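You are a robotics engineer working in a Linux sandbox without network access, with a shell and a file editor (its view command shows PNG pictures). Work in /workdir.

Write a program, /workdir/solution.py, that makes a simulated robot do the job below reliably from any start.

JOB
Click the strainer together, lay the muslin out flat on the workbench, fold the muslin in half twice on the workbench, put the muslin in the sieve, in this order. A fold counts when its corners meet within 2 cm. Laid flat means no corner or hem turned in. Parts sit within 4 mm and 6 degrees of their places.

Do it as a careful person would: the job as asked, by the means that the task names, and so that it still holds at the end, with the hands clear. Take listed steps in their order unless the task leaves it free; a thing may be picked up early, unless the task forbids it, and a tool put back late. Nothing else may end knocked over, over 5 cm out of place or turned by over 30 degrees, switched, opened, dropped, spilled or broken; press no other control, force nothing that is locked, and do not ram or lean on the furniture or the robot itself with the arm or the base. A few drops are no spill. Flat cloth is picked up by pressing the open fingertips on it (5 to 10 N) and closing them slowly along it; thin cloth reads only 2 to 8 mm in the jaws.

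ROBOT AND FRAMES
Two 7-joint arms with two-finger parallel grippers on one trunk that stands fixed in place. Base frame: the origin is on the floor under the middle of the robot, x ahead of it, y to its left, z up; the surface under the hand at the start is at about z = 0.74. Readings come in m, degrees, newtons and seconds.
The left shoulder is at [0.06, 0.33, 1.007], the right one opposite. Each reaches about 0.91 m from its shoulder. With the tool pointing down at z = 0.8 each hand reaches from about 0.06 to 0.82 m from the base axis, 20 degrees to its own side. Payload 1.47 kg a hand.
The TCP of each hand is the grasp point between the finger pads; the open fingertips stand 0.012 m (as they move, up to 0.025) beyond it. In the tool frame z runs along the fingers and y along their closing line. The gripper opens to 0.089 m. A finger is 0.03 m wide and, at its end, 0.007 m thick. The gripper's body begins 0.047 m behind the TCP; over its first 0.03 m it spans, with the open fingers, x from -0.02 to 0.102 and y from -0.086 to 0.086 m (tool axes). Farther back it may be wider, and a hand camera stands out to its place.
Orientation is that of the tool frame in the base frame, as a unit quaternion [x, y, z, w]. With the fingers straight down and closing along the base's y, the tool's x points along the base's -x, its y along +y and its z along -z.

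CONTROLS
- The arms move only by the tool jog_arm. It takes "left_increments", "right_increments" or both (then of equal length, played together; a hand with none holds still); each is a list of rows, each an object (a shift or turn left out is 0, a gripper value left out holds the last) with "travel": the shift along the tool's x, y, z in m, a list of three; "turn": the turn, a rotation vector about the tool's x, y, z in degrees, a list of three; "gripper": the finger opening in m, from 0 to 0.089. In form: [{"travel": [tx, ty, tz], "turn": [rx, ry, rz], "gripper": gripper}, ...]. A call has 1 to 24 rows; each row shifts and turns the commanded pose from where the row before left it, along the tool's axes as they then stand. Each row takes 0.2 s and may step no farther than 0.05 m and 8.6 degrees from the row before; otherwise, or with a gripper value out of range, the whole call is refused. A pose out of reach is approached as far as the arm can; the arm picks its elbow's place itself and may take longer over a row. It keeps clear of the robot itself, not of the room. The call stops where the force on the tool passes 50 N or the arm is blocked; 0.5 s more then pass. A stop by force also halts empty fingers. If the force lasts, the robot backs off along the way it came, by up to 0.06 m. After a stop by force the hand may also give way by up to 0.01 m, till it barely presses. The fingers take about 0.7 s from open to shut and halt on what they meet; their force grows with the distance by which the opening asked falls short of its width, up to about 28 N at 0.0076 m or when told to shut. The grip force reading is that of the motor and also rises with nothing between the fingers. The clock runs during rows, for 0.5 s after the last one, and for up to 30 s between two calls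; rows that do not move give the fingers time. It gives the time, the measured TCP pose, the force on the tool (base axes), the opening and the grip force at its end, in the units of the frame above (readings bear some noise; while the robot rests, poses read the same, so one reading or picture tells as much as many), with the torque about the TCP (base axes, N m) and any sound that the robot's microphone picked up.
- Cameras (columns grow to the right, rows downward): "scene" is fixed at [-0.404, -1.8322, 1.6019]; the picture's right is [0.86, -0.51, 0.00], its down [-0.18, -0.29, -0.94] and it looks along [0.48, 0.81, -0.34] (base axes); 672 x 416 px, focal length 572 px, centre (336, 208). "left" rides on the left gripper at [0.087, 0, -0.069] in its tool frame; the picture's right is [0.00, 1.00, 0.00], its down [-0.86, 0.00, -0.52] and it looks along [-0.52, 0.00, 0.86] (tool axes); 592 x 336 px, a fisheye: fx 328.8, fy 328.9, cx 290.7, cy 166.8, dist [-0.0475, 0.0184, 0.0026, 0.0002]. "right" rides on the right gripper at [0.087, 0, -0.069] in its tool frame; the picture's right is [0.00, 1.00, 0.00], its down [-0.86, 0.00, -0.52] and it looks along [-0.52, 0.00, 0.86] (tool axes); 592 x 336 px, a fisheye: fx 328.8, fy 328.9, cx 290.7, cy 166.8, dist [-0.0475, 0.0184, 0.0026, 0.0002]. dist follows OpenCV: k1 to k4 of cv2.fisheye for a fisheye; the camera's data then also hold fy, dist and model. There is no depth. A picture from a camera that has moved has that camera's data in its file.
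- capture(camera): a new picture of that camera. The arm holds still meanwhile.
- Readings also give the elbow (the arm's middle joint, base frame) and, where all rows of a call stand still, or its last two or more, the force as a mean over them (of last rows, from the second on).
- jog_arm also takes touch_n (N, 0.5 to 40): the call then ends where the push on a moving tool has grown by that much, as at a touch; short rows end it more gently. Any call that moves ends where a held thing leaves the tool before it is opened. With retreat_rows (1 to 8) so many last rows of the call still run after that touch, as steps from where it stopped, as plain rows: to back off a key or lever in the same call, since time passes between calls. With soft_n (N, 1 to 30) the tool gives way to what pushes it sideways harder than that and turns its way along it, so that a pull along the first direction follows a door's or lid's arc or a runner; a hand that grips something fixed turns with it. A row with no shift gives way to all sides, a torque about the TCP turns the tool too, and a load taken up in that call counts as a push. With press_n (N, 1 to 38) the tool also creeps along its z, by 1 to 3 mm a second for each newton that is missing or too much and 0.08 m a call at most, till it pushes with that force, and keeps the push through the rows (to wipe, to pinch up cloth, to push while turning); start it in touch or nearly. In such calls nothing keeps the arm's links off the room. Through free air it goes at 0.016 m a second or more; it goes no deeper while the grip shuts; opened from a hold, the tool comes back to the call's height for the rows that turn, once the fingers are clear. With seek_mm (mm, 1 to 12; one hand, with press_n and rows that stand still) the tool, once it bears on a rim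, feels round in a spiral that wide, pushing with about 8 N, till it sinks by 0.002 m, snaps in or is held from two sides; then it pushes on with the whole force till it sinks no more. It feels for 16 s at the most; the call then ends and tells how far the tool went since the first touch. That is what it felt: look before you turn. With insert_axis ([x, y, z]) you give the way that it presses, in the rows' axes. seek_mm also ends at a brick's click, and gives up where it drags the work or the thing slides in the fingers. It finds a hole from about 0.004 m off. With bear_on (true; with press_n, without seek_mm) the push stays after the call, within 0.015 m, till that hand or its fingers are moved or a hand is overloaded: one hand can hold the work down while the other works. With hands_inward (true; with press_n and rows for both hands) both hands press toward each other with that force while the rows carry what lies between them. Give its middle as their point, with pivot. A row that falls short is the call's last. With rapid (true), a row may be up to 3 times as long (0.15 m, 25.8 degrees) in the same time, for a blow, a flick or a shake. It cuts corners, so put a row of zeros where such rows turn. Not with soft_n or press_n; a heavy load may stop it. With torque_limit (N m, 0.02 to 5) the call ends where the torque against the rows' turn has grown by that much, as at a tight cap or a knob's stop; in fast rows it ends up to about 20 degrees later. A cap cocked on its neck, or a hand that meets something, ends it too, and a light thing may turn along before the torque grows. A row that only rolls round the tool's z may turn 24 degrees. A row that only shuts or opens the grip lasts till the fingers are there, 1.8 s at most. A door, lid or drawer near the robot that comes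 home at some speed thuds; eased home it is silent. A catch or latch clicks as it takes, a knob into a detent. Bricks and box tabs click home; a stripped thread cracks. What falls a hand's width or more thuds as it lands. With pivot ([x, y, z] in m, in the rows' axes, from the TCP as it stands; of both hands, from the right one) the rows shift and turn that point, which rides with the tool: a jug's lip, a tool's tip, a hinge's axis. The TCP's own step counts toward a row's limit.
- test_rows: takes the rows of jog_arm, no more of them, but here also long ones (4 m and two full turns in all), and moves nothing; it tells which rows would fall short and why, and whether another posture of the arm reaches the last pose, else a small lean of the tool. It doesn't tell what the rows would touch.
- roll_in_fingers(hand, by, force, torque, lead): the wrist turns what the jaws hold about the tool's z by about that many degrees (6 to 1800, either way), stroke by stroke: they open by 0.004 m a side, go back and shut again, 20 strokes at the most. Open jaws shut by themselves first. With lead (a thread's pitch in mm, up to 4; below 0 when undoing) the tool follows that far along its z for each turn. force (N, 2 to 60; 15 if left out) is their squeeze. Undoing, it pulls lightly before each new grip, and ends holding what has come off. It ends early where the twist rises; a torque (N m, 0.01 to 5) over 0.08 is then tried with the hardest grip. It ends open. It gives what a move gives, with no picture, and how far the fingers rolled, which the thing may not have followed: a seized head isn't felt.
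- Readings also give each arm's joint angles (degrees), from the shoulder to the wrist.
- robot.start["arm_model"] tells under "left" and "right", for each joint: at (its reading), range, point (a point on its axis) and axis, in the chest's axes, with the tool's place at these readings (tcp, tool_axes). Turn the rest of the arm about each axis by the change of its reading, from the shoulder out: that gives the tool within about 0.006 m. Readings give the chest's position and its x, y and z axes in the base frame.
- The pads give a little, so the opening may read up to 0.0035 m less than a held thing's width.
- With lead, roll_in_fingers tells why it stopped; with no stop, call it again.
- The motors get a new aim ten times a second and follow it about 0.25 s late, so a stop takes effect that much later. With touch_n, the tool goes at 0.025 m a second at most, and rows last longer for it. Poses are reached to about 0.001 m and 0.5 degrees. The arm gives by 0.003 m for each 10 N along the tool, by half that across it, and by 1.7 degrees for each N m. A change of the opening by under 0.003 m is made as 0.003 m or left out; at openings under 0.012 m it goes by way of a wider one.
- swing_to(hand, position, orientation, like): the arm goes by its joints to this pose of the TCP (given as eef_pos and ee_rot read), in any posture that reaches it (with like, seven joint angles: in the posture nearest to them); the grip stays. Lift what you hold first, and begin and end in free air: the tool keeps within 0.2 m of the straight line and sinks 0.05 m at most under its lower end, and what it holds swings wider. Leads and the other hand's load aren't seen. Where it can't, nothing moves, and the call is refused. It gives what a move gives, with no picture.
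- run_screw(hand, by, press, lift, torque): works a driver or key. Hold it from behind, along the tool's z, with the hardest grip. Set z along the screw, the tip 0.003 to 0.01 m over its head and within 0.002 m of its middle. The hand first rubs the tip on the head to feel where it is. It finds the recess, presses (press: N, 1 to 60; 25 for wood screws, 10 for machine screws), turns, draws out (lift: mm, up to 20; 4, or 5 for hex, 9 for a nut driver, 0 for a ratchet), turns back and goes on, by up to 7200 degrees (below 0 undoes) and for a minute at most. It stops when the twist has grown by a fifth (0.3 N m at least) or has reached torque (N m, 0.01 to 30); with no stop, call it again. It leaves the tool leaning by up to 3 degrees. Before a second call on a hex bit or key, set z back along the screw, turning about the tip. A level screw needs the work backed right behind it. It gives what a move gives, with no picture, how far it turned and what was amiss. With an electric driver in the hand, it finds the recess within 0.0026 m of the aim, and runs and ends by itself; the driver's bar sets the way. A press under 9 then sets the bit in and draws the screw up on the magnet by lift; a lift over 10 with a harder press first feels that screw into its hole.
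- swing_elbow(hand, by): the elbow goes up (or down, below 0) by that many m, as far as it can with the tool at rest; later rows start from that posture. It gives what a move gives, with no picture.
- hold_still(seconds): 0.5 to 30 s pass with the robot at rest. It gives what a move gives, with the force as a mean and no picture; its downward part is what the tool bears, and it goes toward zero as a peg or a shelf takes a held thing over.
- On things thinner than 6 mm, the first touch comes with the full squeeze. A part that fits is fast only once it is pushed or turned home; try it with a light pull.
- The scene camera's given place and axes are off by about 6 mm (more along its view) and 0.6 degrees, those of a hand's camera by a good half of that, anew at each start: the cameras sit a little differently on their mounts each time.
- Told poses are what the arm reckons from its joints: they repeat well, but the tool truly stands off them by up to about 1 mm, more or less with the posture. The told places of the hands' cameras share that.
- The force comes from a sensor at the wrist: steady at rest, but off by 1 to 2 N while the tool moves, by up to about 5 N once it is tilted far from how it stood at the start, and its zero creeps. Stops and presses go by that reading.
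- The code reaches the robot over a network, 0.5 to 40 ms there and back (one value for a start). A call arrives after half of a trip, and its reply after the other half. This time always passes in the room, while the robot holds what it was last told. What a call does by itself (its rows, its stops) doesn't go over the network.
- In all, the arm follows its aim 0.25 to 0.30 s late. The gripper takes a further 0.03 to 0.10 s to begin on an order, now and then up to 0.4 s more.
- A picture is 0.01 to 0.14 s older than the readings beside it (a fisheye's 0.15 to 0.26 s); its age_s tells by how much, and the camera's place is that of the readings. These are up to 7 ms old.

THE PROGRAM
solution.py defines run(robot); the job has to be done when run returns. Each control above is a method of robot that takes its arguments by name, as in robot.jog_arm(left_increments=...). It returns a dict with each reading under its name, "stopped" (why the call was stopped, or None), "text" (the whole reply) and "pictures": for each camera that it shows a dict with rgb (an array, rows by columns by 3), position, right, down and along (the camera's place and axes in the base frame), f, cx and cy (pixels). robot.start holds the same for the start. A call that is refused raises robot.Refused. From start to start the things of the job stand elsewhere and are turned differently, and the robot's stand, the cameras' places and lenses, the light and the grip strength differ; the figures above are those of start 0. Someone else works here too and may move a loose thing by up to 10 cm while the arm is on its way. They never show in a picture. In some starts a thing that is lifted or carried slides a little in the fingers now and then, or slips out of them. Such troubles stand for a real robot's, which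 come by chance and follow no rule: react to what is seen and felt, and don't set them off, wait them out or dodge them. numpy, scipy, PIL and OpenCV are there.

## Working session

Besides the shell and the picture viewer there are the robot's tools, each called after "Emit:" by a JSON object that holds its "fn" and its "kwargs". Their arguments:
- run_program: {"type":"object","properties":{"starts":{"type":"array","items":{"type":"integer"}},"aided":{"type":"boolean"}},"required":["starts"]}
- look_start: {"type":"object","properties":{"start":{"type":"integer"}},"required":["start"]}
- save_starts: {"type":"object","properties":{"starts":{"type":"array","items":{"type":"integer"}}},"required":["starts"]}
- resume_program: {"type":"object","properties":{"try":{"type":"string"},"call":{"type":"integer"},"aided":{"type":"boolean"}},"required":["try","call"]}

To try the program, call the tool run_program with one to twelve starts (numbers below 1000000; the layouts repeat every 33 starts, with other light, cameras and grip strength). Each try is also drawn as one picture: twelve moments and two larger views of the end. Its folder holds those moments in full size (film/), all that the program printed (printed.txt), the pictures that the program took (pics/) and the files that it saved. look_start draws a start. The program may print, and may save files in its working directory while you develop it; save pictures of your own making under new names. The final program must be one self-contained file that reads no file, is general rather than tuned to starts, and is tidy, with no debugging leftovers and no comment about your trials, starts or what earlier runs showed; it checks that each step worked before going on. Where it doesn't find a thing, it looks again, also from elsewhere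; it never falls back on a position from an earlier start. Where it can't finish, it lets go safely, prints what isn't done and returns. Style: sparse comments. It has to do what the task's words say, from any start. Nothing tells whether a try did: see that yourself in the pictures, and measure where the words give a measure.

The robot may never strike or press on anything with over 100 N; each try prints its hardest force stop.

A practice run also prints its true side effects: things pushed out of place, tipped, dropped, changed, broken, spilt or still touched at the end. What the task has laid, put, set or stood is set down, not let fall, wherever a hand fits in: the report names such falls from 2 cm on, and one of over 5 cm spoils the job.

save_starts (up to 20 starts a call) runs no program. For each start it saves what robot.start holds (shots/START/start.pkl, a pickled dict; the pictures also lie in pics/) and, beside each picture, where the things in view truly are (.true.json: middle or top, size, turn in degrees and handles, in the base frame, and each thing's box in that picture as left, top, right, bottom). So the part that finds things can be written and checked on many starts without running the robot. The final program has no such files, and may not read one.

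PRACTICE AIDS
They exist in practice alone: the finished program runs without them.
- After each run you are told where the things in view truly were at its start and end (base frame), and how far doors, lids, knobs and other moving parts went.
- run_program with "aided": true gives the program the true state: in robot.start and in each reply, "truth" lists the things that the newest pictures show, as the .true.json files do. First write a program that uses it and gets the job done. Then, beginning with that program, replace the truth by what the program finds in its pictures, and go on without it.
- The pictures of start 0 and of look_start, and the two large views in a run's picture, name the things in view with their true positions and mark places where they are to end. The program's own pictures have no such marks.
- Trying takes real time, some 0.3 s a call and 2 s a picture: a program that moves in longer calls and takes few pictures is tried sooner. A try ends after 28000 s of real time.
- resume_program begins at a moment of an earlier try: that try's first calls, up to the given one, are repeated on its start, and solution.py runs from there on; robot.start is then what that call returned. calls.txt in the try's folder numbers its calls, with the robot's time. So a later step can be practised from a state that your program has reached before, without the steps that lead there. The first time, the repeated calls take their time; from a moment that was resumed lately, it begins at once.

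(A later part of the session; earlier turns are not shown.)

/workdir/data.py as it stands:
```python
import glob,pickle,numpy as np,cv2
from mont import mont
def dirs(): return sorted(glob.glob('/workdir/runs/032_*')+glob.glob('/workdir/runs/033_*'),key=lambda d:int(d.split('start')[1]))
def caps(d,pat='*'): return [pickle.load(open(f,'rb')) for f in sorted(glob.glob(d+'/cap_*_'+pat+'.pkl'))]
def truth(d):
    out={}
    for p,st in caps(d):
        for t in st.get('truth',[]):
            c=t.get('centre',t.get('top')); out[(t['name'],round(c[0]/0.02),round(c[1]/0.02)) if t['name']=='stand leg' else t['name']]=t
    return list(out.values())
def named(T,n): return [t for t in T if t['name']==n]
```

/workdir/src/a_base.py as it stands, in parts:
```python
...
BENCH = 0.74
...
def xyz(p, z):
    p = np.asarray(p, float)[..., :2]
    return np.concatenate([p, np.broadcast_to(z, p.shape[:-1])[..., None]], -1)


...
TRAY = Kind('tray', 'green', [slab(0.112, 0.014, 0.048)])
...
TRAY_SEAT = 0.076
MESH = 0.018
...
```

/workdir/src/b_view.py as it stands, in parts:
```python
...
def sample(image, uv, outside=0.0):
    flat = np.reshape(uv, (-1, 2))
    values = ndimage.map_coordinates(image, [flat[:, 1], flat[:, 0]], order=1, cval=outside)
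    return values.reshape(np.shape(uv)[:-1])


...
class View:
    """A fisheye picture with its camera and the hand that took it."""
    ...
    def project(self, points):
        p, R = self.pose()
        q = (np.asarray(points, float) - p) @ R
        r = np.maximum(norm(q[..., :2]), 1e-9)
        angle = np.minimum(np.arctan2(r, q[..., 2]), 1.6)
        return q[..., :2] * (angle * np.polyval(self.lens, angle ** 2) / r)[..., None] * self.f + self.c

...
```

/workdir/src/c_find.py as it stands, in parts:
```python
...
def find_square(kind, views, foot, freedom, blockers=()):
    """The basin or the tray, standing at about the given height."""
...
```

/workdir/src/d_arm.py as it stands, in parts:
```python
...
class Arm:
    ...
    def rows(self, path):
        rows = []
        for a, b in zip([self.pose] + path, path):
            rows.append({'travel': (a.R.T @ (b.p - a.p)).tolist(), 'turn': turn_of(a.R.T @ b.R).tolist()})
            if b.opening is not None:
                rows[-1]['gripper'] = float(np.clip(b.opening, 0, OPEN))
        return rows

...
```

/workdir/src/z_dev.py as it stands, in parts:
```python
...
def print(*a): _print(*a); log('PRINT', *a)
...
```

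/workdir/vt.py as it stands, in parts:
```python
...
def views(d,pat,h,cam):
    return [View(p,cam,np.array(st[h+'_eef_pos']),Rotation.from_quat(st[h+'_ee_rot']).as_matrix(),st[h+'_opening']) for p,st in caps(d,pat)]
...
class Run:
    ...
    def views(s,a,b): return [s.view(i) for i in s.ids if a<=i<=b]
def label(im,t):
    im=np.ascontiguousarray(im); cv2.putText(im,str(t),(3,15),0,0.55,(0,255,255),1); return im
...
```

```bash
cd /workdir; cat src/b_view.py | sed -n 1,215p
```

```text
# ---------------------------------------------------------------- seeing

def ramp(x, low, high):
    return np.clip((x - low) / (high - low), 0, 1).astype(np.float32)


def sample(image, uv, outside=0.0):
    flat = np.reshape(uv, (-1, 2))
    values = ndimage.map_coordinates(image, [flat[:, 1], flat[:, 0]], order=1, cval=outside)
    return values.reshape(np.shape(uv)[:-1])


def fill_hull(image, points, value):
    hull = cv2.convexHull(np.round(np.clip(points, -4000, 4000) * 16).astype(np.int32))
    cv2.fillConvexPoly(image, hull, value, shift=4)


class Camera:
    """What has been learnt about a hand camera: its offset on the mount and how it renders the wood."""

    def __init__(self):
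        self.offset = np.zeros(6)
        self.wood = None


class View:
    """A fisheye picture with its camera and the hand that took it."""

    def __init__(self, picture, camera, tcp, tool, opening):
        self.rgb = np.asarray(picture['rgb'], np.float32)
        self.camera, self.tcp, self.tool, self.opening = camera, tcp, tool, opening
        self.told = np.array(picture['position'], float), np.array([picture[k] for k in ('right', 'down', 'along')]).T
        self.f = np.array([picture['f'], picture['fy']])
        self.c = np.array([picture['cx'], picture['cy']])
        self.lens = np.r_[np.array(picture['dist'])[::-1], 1]
        if camera.wood is None:
            camera.wood = self.wood_tint()

    def pose(self):
        p, R = self.told
        return p + R @ self.camera.offset[:3], R @ turn(self.camera.offset[3:])

    def project(self, points):
        p, R = self.pose()
        q = (np.asarray(points, float) - p) @ R
        r = np.maximum(norm(q[..., :2]), 1e-9)
        angle = np.minimum(np.arctan2(r, q[..., 2]), 1.6)
        return q[..., :2] * (angle * np.polyval(self.lens, angle ** 2) / r)[..., None] * self.f + self.c

    @cached_property
    def clear(self):
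        """1 where the fingers do not hide the scene."""
        mask = np.zeros(self.rgb.shape[:2], np.float32)
        mask[2:-2, 2:-2] = 1
        inner, end = self.opening / 2 - 0.004, tip(self.opening)
        for side in (-1, 1):
            finger = np.r_[lattice([-0.017, 0.017], [side * inner, side * (inner + 0.015)], [end + 0.004]),
                           lattice([-0.019, 0.019], [side * inner, side * (inner + 0.030)], [end - 0.060])]
            fill_hull(mask, self.project(finger @ self.tool.T + self.tcp), 0)
        return mask

    @cached_property
    def tint(self):
        """Blue against red, and green against both."""
        r, g, b = np.moveaxis(np.log(cv2.GaussianBlur(self.rgb, (0, 0), 0.7) + 6), 2, 0)
        return b - r, g - (r + b) / 2

    def wood_tint(self):
        pale, green = self.tint
        warm = (pale < -0.55) & (green > 0) & (green < 0.2) & (self.rgb[..., 0] > np.median(self.rgb[..., 0]))
        return np.median(pale[warm]), np.median(green[warm])

    @cached_property
    def pale(self):
        return self.tint[0] - self.camera.wood[0]

    @cached_property
    def greenish(self):
        return self.tint[1] - self.camera.wood[1]

    @cached_property
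    def blue(self):
        return ramp(self.pale, 0.5, 1.3) * ramp(self.rgb[..., 2], 4, 14)

    @cached_property
    def green(self):
        return ramp(self.greenish + self.pale / 2, 0.15, 0.65) * ramp(self.greenish, 0.0, 0.12)

    @cached_property
    def red(self):
        return ramp(-self.greenish - self.pale / 2, 0.10, 0.60)

    @cached_property
    def light(self):
        return cv2.GaussianBlur(self.rgb[..., 2], (0, 0), 0.7) / np.float32(np.percentile(self.rgb[..., 0], 75))

    @cached_property
    def white(self):
        return ramp(self.pale, 0, 0.9) * ramp(self.light, 0.1, 0.4) * ramp(-self.pale, -1.6, -1.1)

    @cached_property
    def plastic(self):
        return ramp(self.pale, 0.35, 0.70) * ramp(self.light, 0.3, 0.6) * ramp(-self.pale, -1.45, -1.15)

    @cached_property
    def tan(self):
        return ramp(self.pale, -0.1, 0.5)

    @cached_property
    def cloth(self):
        return ramp(self.pale + 2 * self.greenish, 0.15, 0.50)

    @cached_property
    def tone(self):
        return np.log(self.rgb[..., 1] + 6)

    @cached_property
    def detail(self):
        """The blue channel without its soft shadows."""
        level = np.log(cv2.GaussianBlur(self.rgb[..., 2], (0, 0), 0.8) + 10) + self.pale / 2
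        return level - cv2.GaussianBlur(level, (0, 0), 3)

    def visible(self, blockers=()):
        mask = self.clear.copy()
        for body in blockers:
            for piece in body.kind.pieces:
                points = body.place(piece)
                fill_hull(mask, self.project(((points[:, None] + points[::1 + len(points) // 9]) / 2).reshape(-1, 3)), 0)
        return cv2.erode(mask, np.ones((5, 5))) if blockers else mask

    def outline(self, body):
        """Points on the body's silhouette, in its own frame, and their outward normals in the picture."""
        eye, axes = self.pose()
        facing = turn(swing(axes[:, 2], unit(body.centre - eye))) @ axes

        def flat(points):
            q = (body.place(points) - eye) @ facing
            return q[:, :2] / np.maximum(q[:, 2:], 0.01) * self.f[0]

        rings = [p[cv2.convexHull(flat(p).astype(np.float32), returnPoints=False)[:, 0]] for p in body.kind.pieces]
        hulls = [flat(ring) for ring in rings]
        points, tangents = [], []
        for ring, hull in zip(rings, hulls):
            ends = np.cumsum(norm(np.roll(hull, -1, 0) - hull))
            at = np.interp(np.arange(0.5, ends[-1], max(2.0, ends[-1] / 160)), np.r_[0, ends], np.arange(len(ends) + 1))
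            along = (np.roll(ring, -1, 0) - ring)[at.astype(int)]
            on = ring[at.astype(int)] + along * (at % 1)[:, None]
            keep = np.ones(len(on), bool)
            for other in hulls:
                if other is not hull:
                    out = unit(np.roll(other, -1, 0) - other)[:, ::-1] * [1, -1]
                    keep &= ((flat(on)[:, None] - other) * out).sum(2).max(1) > 1.0
            points.append(on[keep])
            tangents.append(unit(along[keep]))
        points, tangents = np.concatenate(points), np.concatenate(tangents)
        along = self.project(body.place(points + tangents * 1e-4)) - self.project(body.place(points))
        return points, unit(along)[:, ::-1] * [1, -1]


def find_edges(view, colour, visible, uv, normals, reach):
    """Along each normal: how far off the colour ends, how clearly, and whether that is in sight."""
    steps = np.arange(-reach - 4, reach + 4.1, 0.5)
    line = uv[:, None] + normals[:, None] * steps[:, None]

    def slope(image, width):
        return ndimage.gaussian_filter1d(sample(image, line), width, axis=1, order=1, mode='nearest')

    fall = np.maximum(-slope(getattr(view, colour), 3.0) * 9, 0)
    sharp = norm(np.stack([slope(view.rgb[..., k], 1.3) for k in range(3)], -1)) * np.minimum(fall, 0.5)
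    best = (sharp * np.exp(-0.5 * (steps / reach) ** 2))[:, 7:-7].argmax(1) + 7
    rows = np.arange(len(uv))
    a, b, c = (sharp[rows, best + k] for k in (-1, 0, 1))
    offset = steps[best] + 0.5 * np.clip((c - a) / np.maximum(4 * b - 2 * a - 2 * c, 1e-6), -1, 1)
    near = np.abs(steps - offset[:, None] / 2) < np.abs(offset[:, None]) / 2 + 3
    return offset, fall[rows, best], (sample(visible, line) > 0.99).all(1, where=near)


def fit(body, views, freedom='xyzuvw', reaches=(10, 5, 2.5, 2), blockers=(), calibrate=False):
    """Moves the body (x, y, z: shifts; u, v, w: turns) till its silhouette lies on the edges in all views."""
    scale = np.array([0.001, 0.001, 0.001, 1, 1, 1])
    free = ['xyzuvw'.index(k) for k in freedom] + list(range(6, 13 if calibrate else 7))
    stiffness = np.array([0.05] * 6 + [4, 0.5, 0.5, 0.5, 5, 5, 5])[free]
    masks = [view.visible(blockers) for view in views]
    camera = views[0].camera
    for reach in reaches:
        pairs, weights, seen = [], [], 0
        for view, mask in zip(views, masks):
            points, normals = view.outline(body)
            uv = view.project(body.place(points))
            offset, strength, shown = find_edges(view, body.kind.colour, mask, uv, normals, reach)
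            good = shown & (strength > 0.08)
            seen += shown.sum()
            pairs.append((view, points[good], normals[good], (uv + normals * offset[:, None])[good]))
            weights.extend(np.minimum(strength[good] / 0.4, 1))
        if len(weights) < 12:
            return Body(body.kind, body.p, body.R)

        def misfit(x):
            camera.offset = x[7:] * scale
            moved = body.moved(x[:3] * 0.001, x[3:6])
            return np.concatenate([((v.project(moved.place(p)) - e) * n).sum(1) for v, p, n, e in pairs]) + x[6]

        x = np.r_[np.zeros(7), camera.offset / scale]
        errors = misfit(x)
        J = np.array([misfit(x + np.eye(13)[k] * 0.01) - errors for k in free]).T / 0.01
        for _ in range(6):
            w = weights / np.hypot(1, errors / (reach / 3))
            x[free] -= np.linalg.lstsq(np.r_[J * w[:, None], np.diag(stiffness)],
                                       np.r_[errors * w, x[free] * stiffness], rcond=None)[0]
            errors = misfit(x)
        body = body.moved(x[:3] * 0.001, x[3:6])
        body.match = (np.abs(errors) < 1.2).sum() / seen
    return body
```

```bash
cd /workdir; cat > t26.py <<'E'
import sys
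from vt import *
n=int(sys.argv[1]); rows=[[],[],[]]
for s in map(int,sys.argv[2:]):
    r=Run(n,s); k=int(re.search(r'#(\d+) CLOTH sieve',r.log)[1]); V=r.views(k-4,k)
    tray=find_square(TRAY,V,BENCH+TRAY_SEAT,'xyw')
    P=240; ij=np.moveaxis(np.mgrid[:P,:P],0,-1); pts=xyz(tray.p[:2]-(ij-P/2)*0.26/P,tray.p[2]+MESH+0.006)
    f=[]
    for i,v in enumerate(V):
        uv=v.project(pts).astype(np.float32)
        rows[i].append(label(cv2.remap(v.rgb[...,::-1].astype(np.uint8),uv[...,0],uv[...,1],cv2.INTER_CUBIC),s))
        f.append(cv2.remap(np.float32(v.pale),uv[...,0],uv[...,1],cv2.INTER_LINEAR))
    rows[2].append(cv2.applyColorMap(np.uint8(np.clip((np.mean(f,0)-0.4)*500,0,255)),cv2.COLORMAP_TURBO))
cv2.imwrite('tmp/a.png',np.vstack([np.hstack(x) for x in rows]))
E
python3 t26.py 53 15 16 18 20 9 14 32
```

```text
(no output)
```

View /workdir/tmp/a.png

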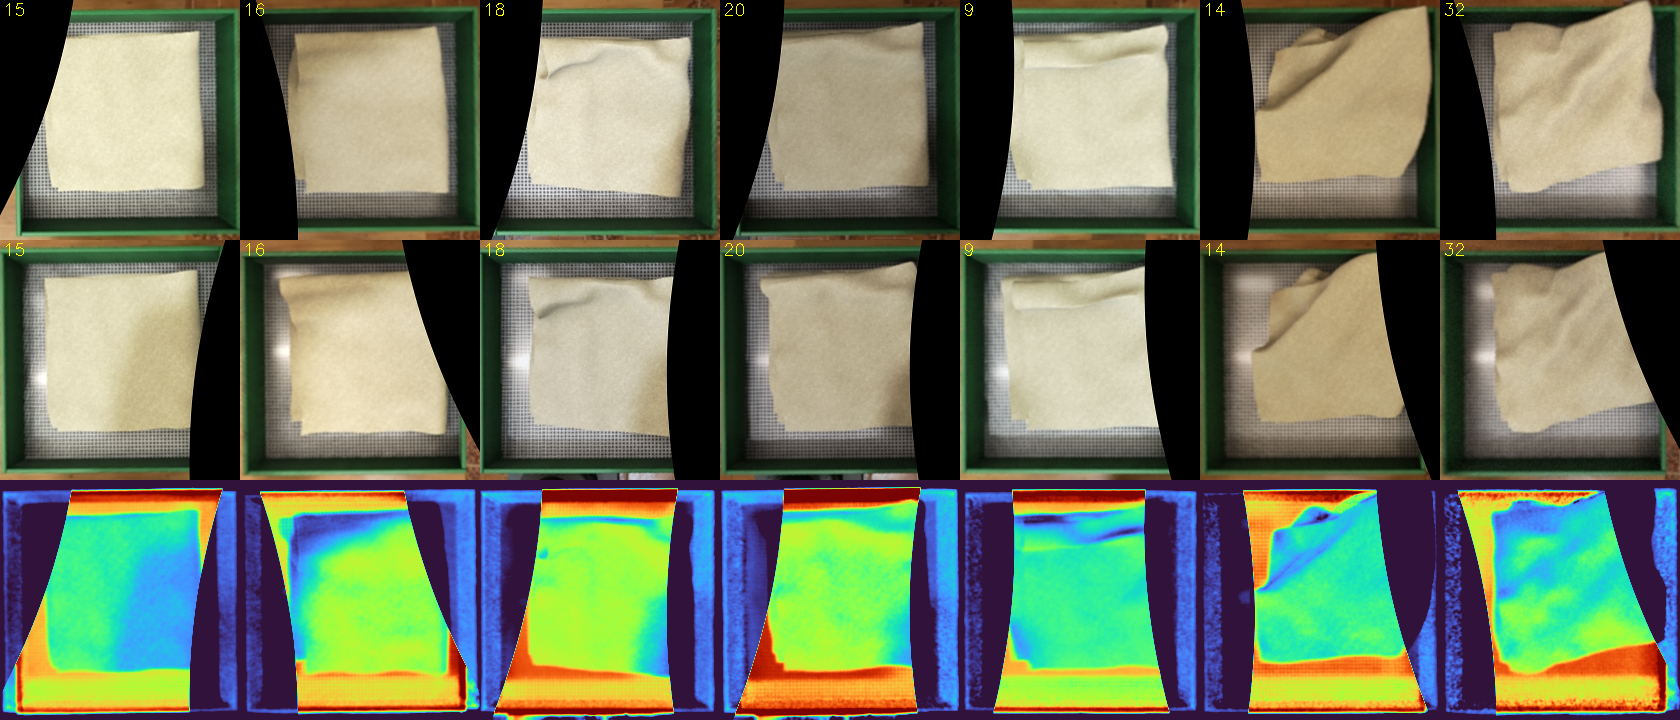

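```bash
cd /workdir; grep -n "def top_views" -A22 src/c_find.py; grep -n "def patches" -A10 src/c_find.py; grep -n "^def attempt" -B42 -A22 src/f_build.py; cat > t27.py <<'E'
import sys
from vt import *
View.yellow=property(lambda s: s.greenish - s.pale/2)
n=int(sys.argv[1]); ims=[]
for s in map(int,sys.argv[2:]):
    r=Run(n,s); k=int(re.search(r'#(\d+) CLOTH sieve',r.log)[1]); V=r.views(k-4,k)
    k0=max(j for j in map(int,re.findall(r'#(\d+) CHECK tray',r.log)) if j<k-4); V0=r.views(k0-4,k0)
    tray=find_square(TRAY,V,BENCH+TRAY_SEAT,'xyw')
    P=240; ij=np.moveaxis(np.mgrid[:P,:P],0,-1); pts=xyz(tray.p[:2]-(ij-P/2)*0.26/P,tray.p[2]+MESH+0.006)
    f=[np.fmin.reduce([np.where(sample(v.clear,v.project(pts))>0.99,sample(v.yellow,v.project(pts)),np.nan) for v in W]) for W in (V0,V)]
    inner=np.abs((pts-tray.p)@tray.R)[...,:2].max(-1)<0.1
    core=np.abs((pts-tray.p)@tray.R)[...,:2].max(-1)<0.06
    print(s,np.nanpercentile(f[0][core],[5,50,95]),np.nanpercentile(f[1][core],[5,50,95]),((f[1]-f[0])[inner]>0.08).mean())
    ims.append(cv2.applyColorMap(np.uint8(np.clip(np.nan_to_num(f[1]-f[0]+0.1)*600,0,255)),cv2.COLORMAP_TURBO))
cv2.imwrite('tmp/a.png',np.hstack(ims))
E
python3 t27.py 53 15 16 18 20 9 14 32
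```

```text
16:def top_views(views, colour, z, blockers=(), flattest=0.5):
17-    """Each view's colour as a map of the plane at height z; nan where it is not seen."""
18-    maps = []
19-    points = xyz(GRID[::4, ::4] + 1.5 * CELL, z)
20-    for view in views:
21-        uv = np.dstack([view.project(points), unit(view.pose()[0] - points)[..., 2]]).astype(np.float32)
22-        u, v, steep = cv2.split(cv2.resize(uv, GRID.shape[1::-1]))
23-        shown = (cv2.remap(view.visible(blockers), u, v, cv2.INTER_LINEAR) > 0.99) & (steep > flattest)
24-        maps.append(np.where(shown, cv2.remap(getattr(view, colour), u, v, cv2.INTER_LINEAR), np.nan))
25-    return np.array(maps, np.float32)
26-
27-
28-def agreed(maps, least=1, unseen=0.0):
29-    """The lowest value among the views, so that glare and things at other heights drop out."""
30-    return np.where(np.isfinite(maps).sum(0) >= least, np.fmin.reduce(maps), np.float32(unseen))
31-
32-
33-def depth_in(mask):
34-    return cv2.distanceTransform(np.uint8(mask), cv2.DIST_L2, 5) * CELL
35-
36-
37-def patches(mask, radius):
38-    """The parts of the mask that have room for a disc of this radius, parted at their necks."""
37:def patches(mask, radius):
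38-    """The parts of the mask that have room for a disc of this radius, parted at their necks."""
39-    mask = ndimage.binary_fill_holes(cv2.morphologyEx(np.uint8(mask), cv2.MORPH_CLOSE, disc(0.004)))
40-    cores, count = ndimage.label(depth_in(mask) > radius)
41-    distance, nearest = ndimage.distance_transform_edt(cores == 0, CELL, return_indices=True)
42-    owner = cores[tuple(nearest)] * mask * (distance < radius + 0.08)
43-    return [ndimage.binary_propagation(cores == i, mask=owner == i) for i in range(1, count + 1)]
44-
45-
46-def peaks(score, floor, apart, most):
47-    score, found = score.copy(), []
377-    arm.travel(Pose(np.array([0.36, arm.shoulder[1] * 1.3, BENCH + 0.26]), ori(180), OPEN))
378-
379-
380-def drag(arm, body, goal):
381-    """Slides the basin, or the tray with all that is under it, over the bench by its right wall."""
382-    yaw = wrap(body.yaw, 90)
383-    body = Body(body.kind, body.p, spin(yaw))
384-    wall = body.kind.points[-1] * [0, -1, 1] + [0, 0.002, 0.008]
385-    for pitch in (0, 15, -15):
386-        hold = Pose(body.place(wall), ori(180 + yaw, pitch), 0.036)
387-        if arm.reaches(hold, carried(hold, body, goal)):
388-            break
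389-    arm.travel(raised(hold, 0.09)._replace(opening=OPEN))
390-    seen = fit(body, [arm.look()], 'xy', (12, 5, 2.5))
391-    log('before drag', (seen.p - body.p) * 1000, seen.match)  #D
392-    if seen.match < 0.25 or norm(seen.p - body.p) > 0.008:
393-        raise Failed(f'the {body.kind.name} has moved')
394-    arm.move(raised(hold, 0.026))
395-    if arm.move(hold, step=0.005, touch_n=6):
396-        raise Failed(f'the fingers met the {body.kind.name}')
397-    arm.grip(0)
398-    if not arm.holding or arm.opening > 0.009:
399-        raise Failed(f'the wall of the {body.kind.name} is not in the fingers')
400-    arm.move(carried(hold, body, goal)._replace(opening=None), step=0.015)
401-    arm.grip(hold.opening)
402-    arm.move(raised(arm.pose, 0.08))
403-
404-
405-def let_go(rig):
406-    """Sets down whatever the hands hold, and lifts them clear."""
407-    for arm in rig.left, rig.right:
408-        if arm.holding:
409-            with suppress(Short):
410-                arm.move(raised(arm.pose, BENCH + 0.027 - arm.p[2]), step=0.005, touch_n=3)
411-        if arm.p[2] < BENCH + 0.19:
412-            arm.grip(min(OPEN, arm.opening + 0.014))
413-            try:
414-                arm.move(raised(arm.pose, 0.08), step=0.02)
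415-            except Short:
416-                arm.unwind()
417-
418-
419:def attempt(rig, step, times, recover=None):
420-    """Does the step; after a failure it lets go, recovers and tries again."""
421-    for turn_number in range(times):
422-        try:
423-            if turn_number:
424-                let_go(rig)
425-                recover and recover()
426-            return step()
427-        except Failed as trouble:
428-            if turn_number == times - 1:
429-                raise
430-            print(f'trying again: {trouble}')
431-
432-
15 [-0.4714 -0.4103 -0.385 ] [-0.3265 -0.317  -0.3037] 0.5705984210371848
16 [-0.4792 -0.4685 -0.4596] [-0.3516 -0.3331 -0.2768] 0.7304972861962741
18 [-0.4573 -0.4501 -0.3967] [-0.3504 -0.3396 -0.3257] 0.5563192839802276
20 [-0.4793 -0.4722 -0.4079] [-0.3239 -0.3066 -0.293 ] 0.7307274701411509
9 [-0.4493 -0.4395 -0.4329] [-0.335  -0.3245 -0.309 ] 0.7272753834915997
14 [-0.4943 -0.4612 -0.4474] [-0.2972 -0.2767 -0.2597] 0.6403264971767941
32 [-0.4701 -0.4619 -0.4532] [-0.327  -0.2928 -0.2576] 0.6884603002721765
```

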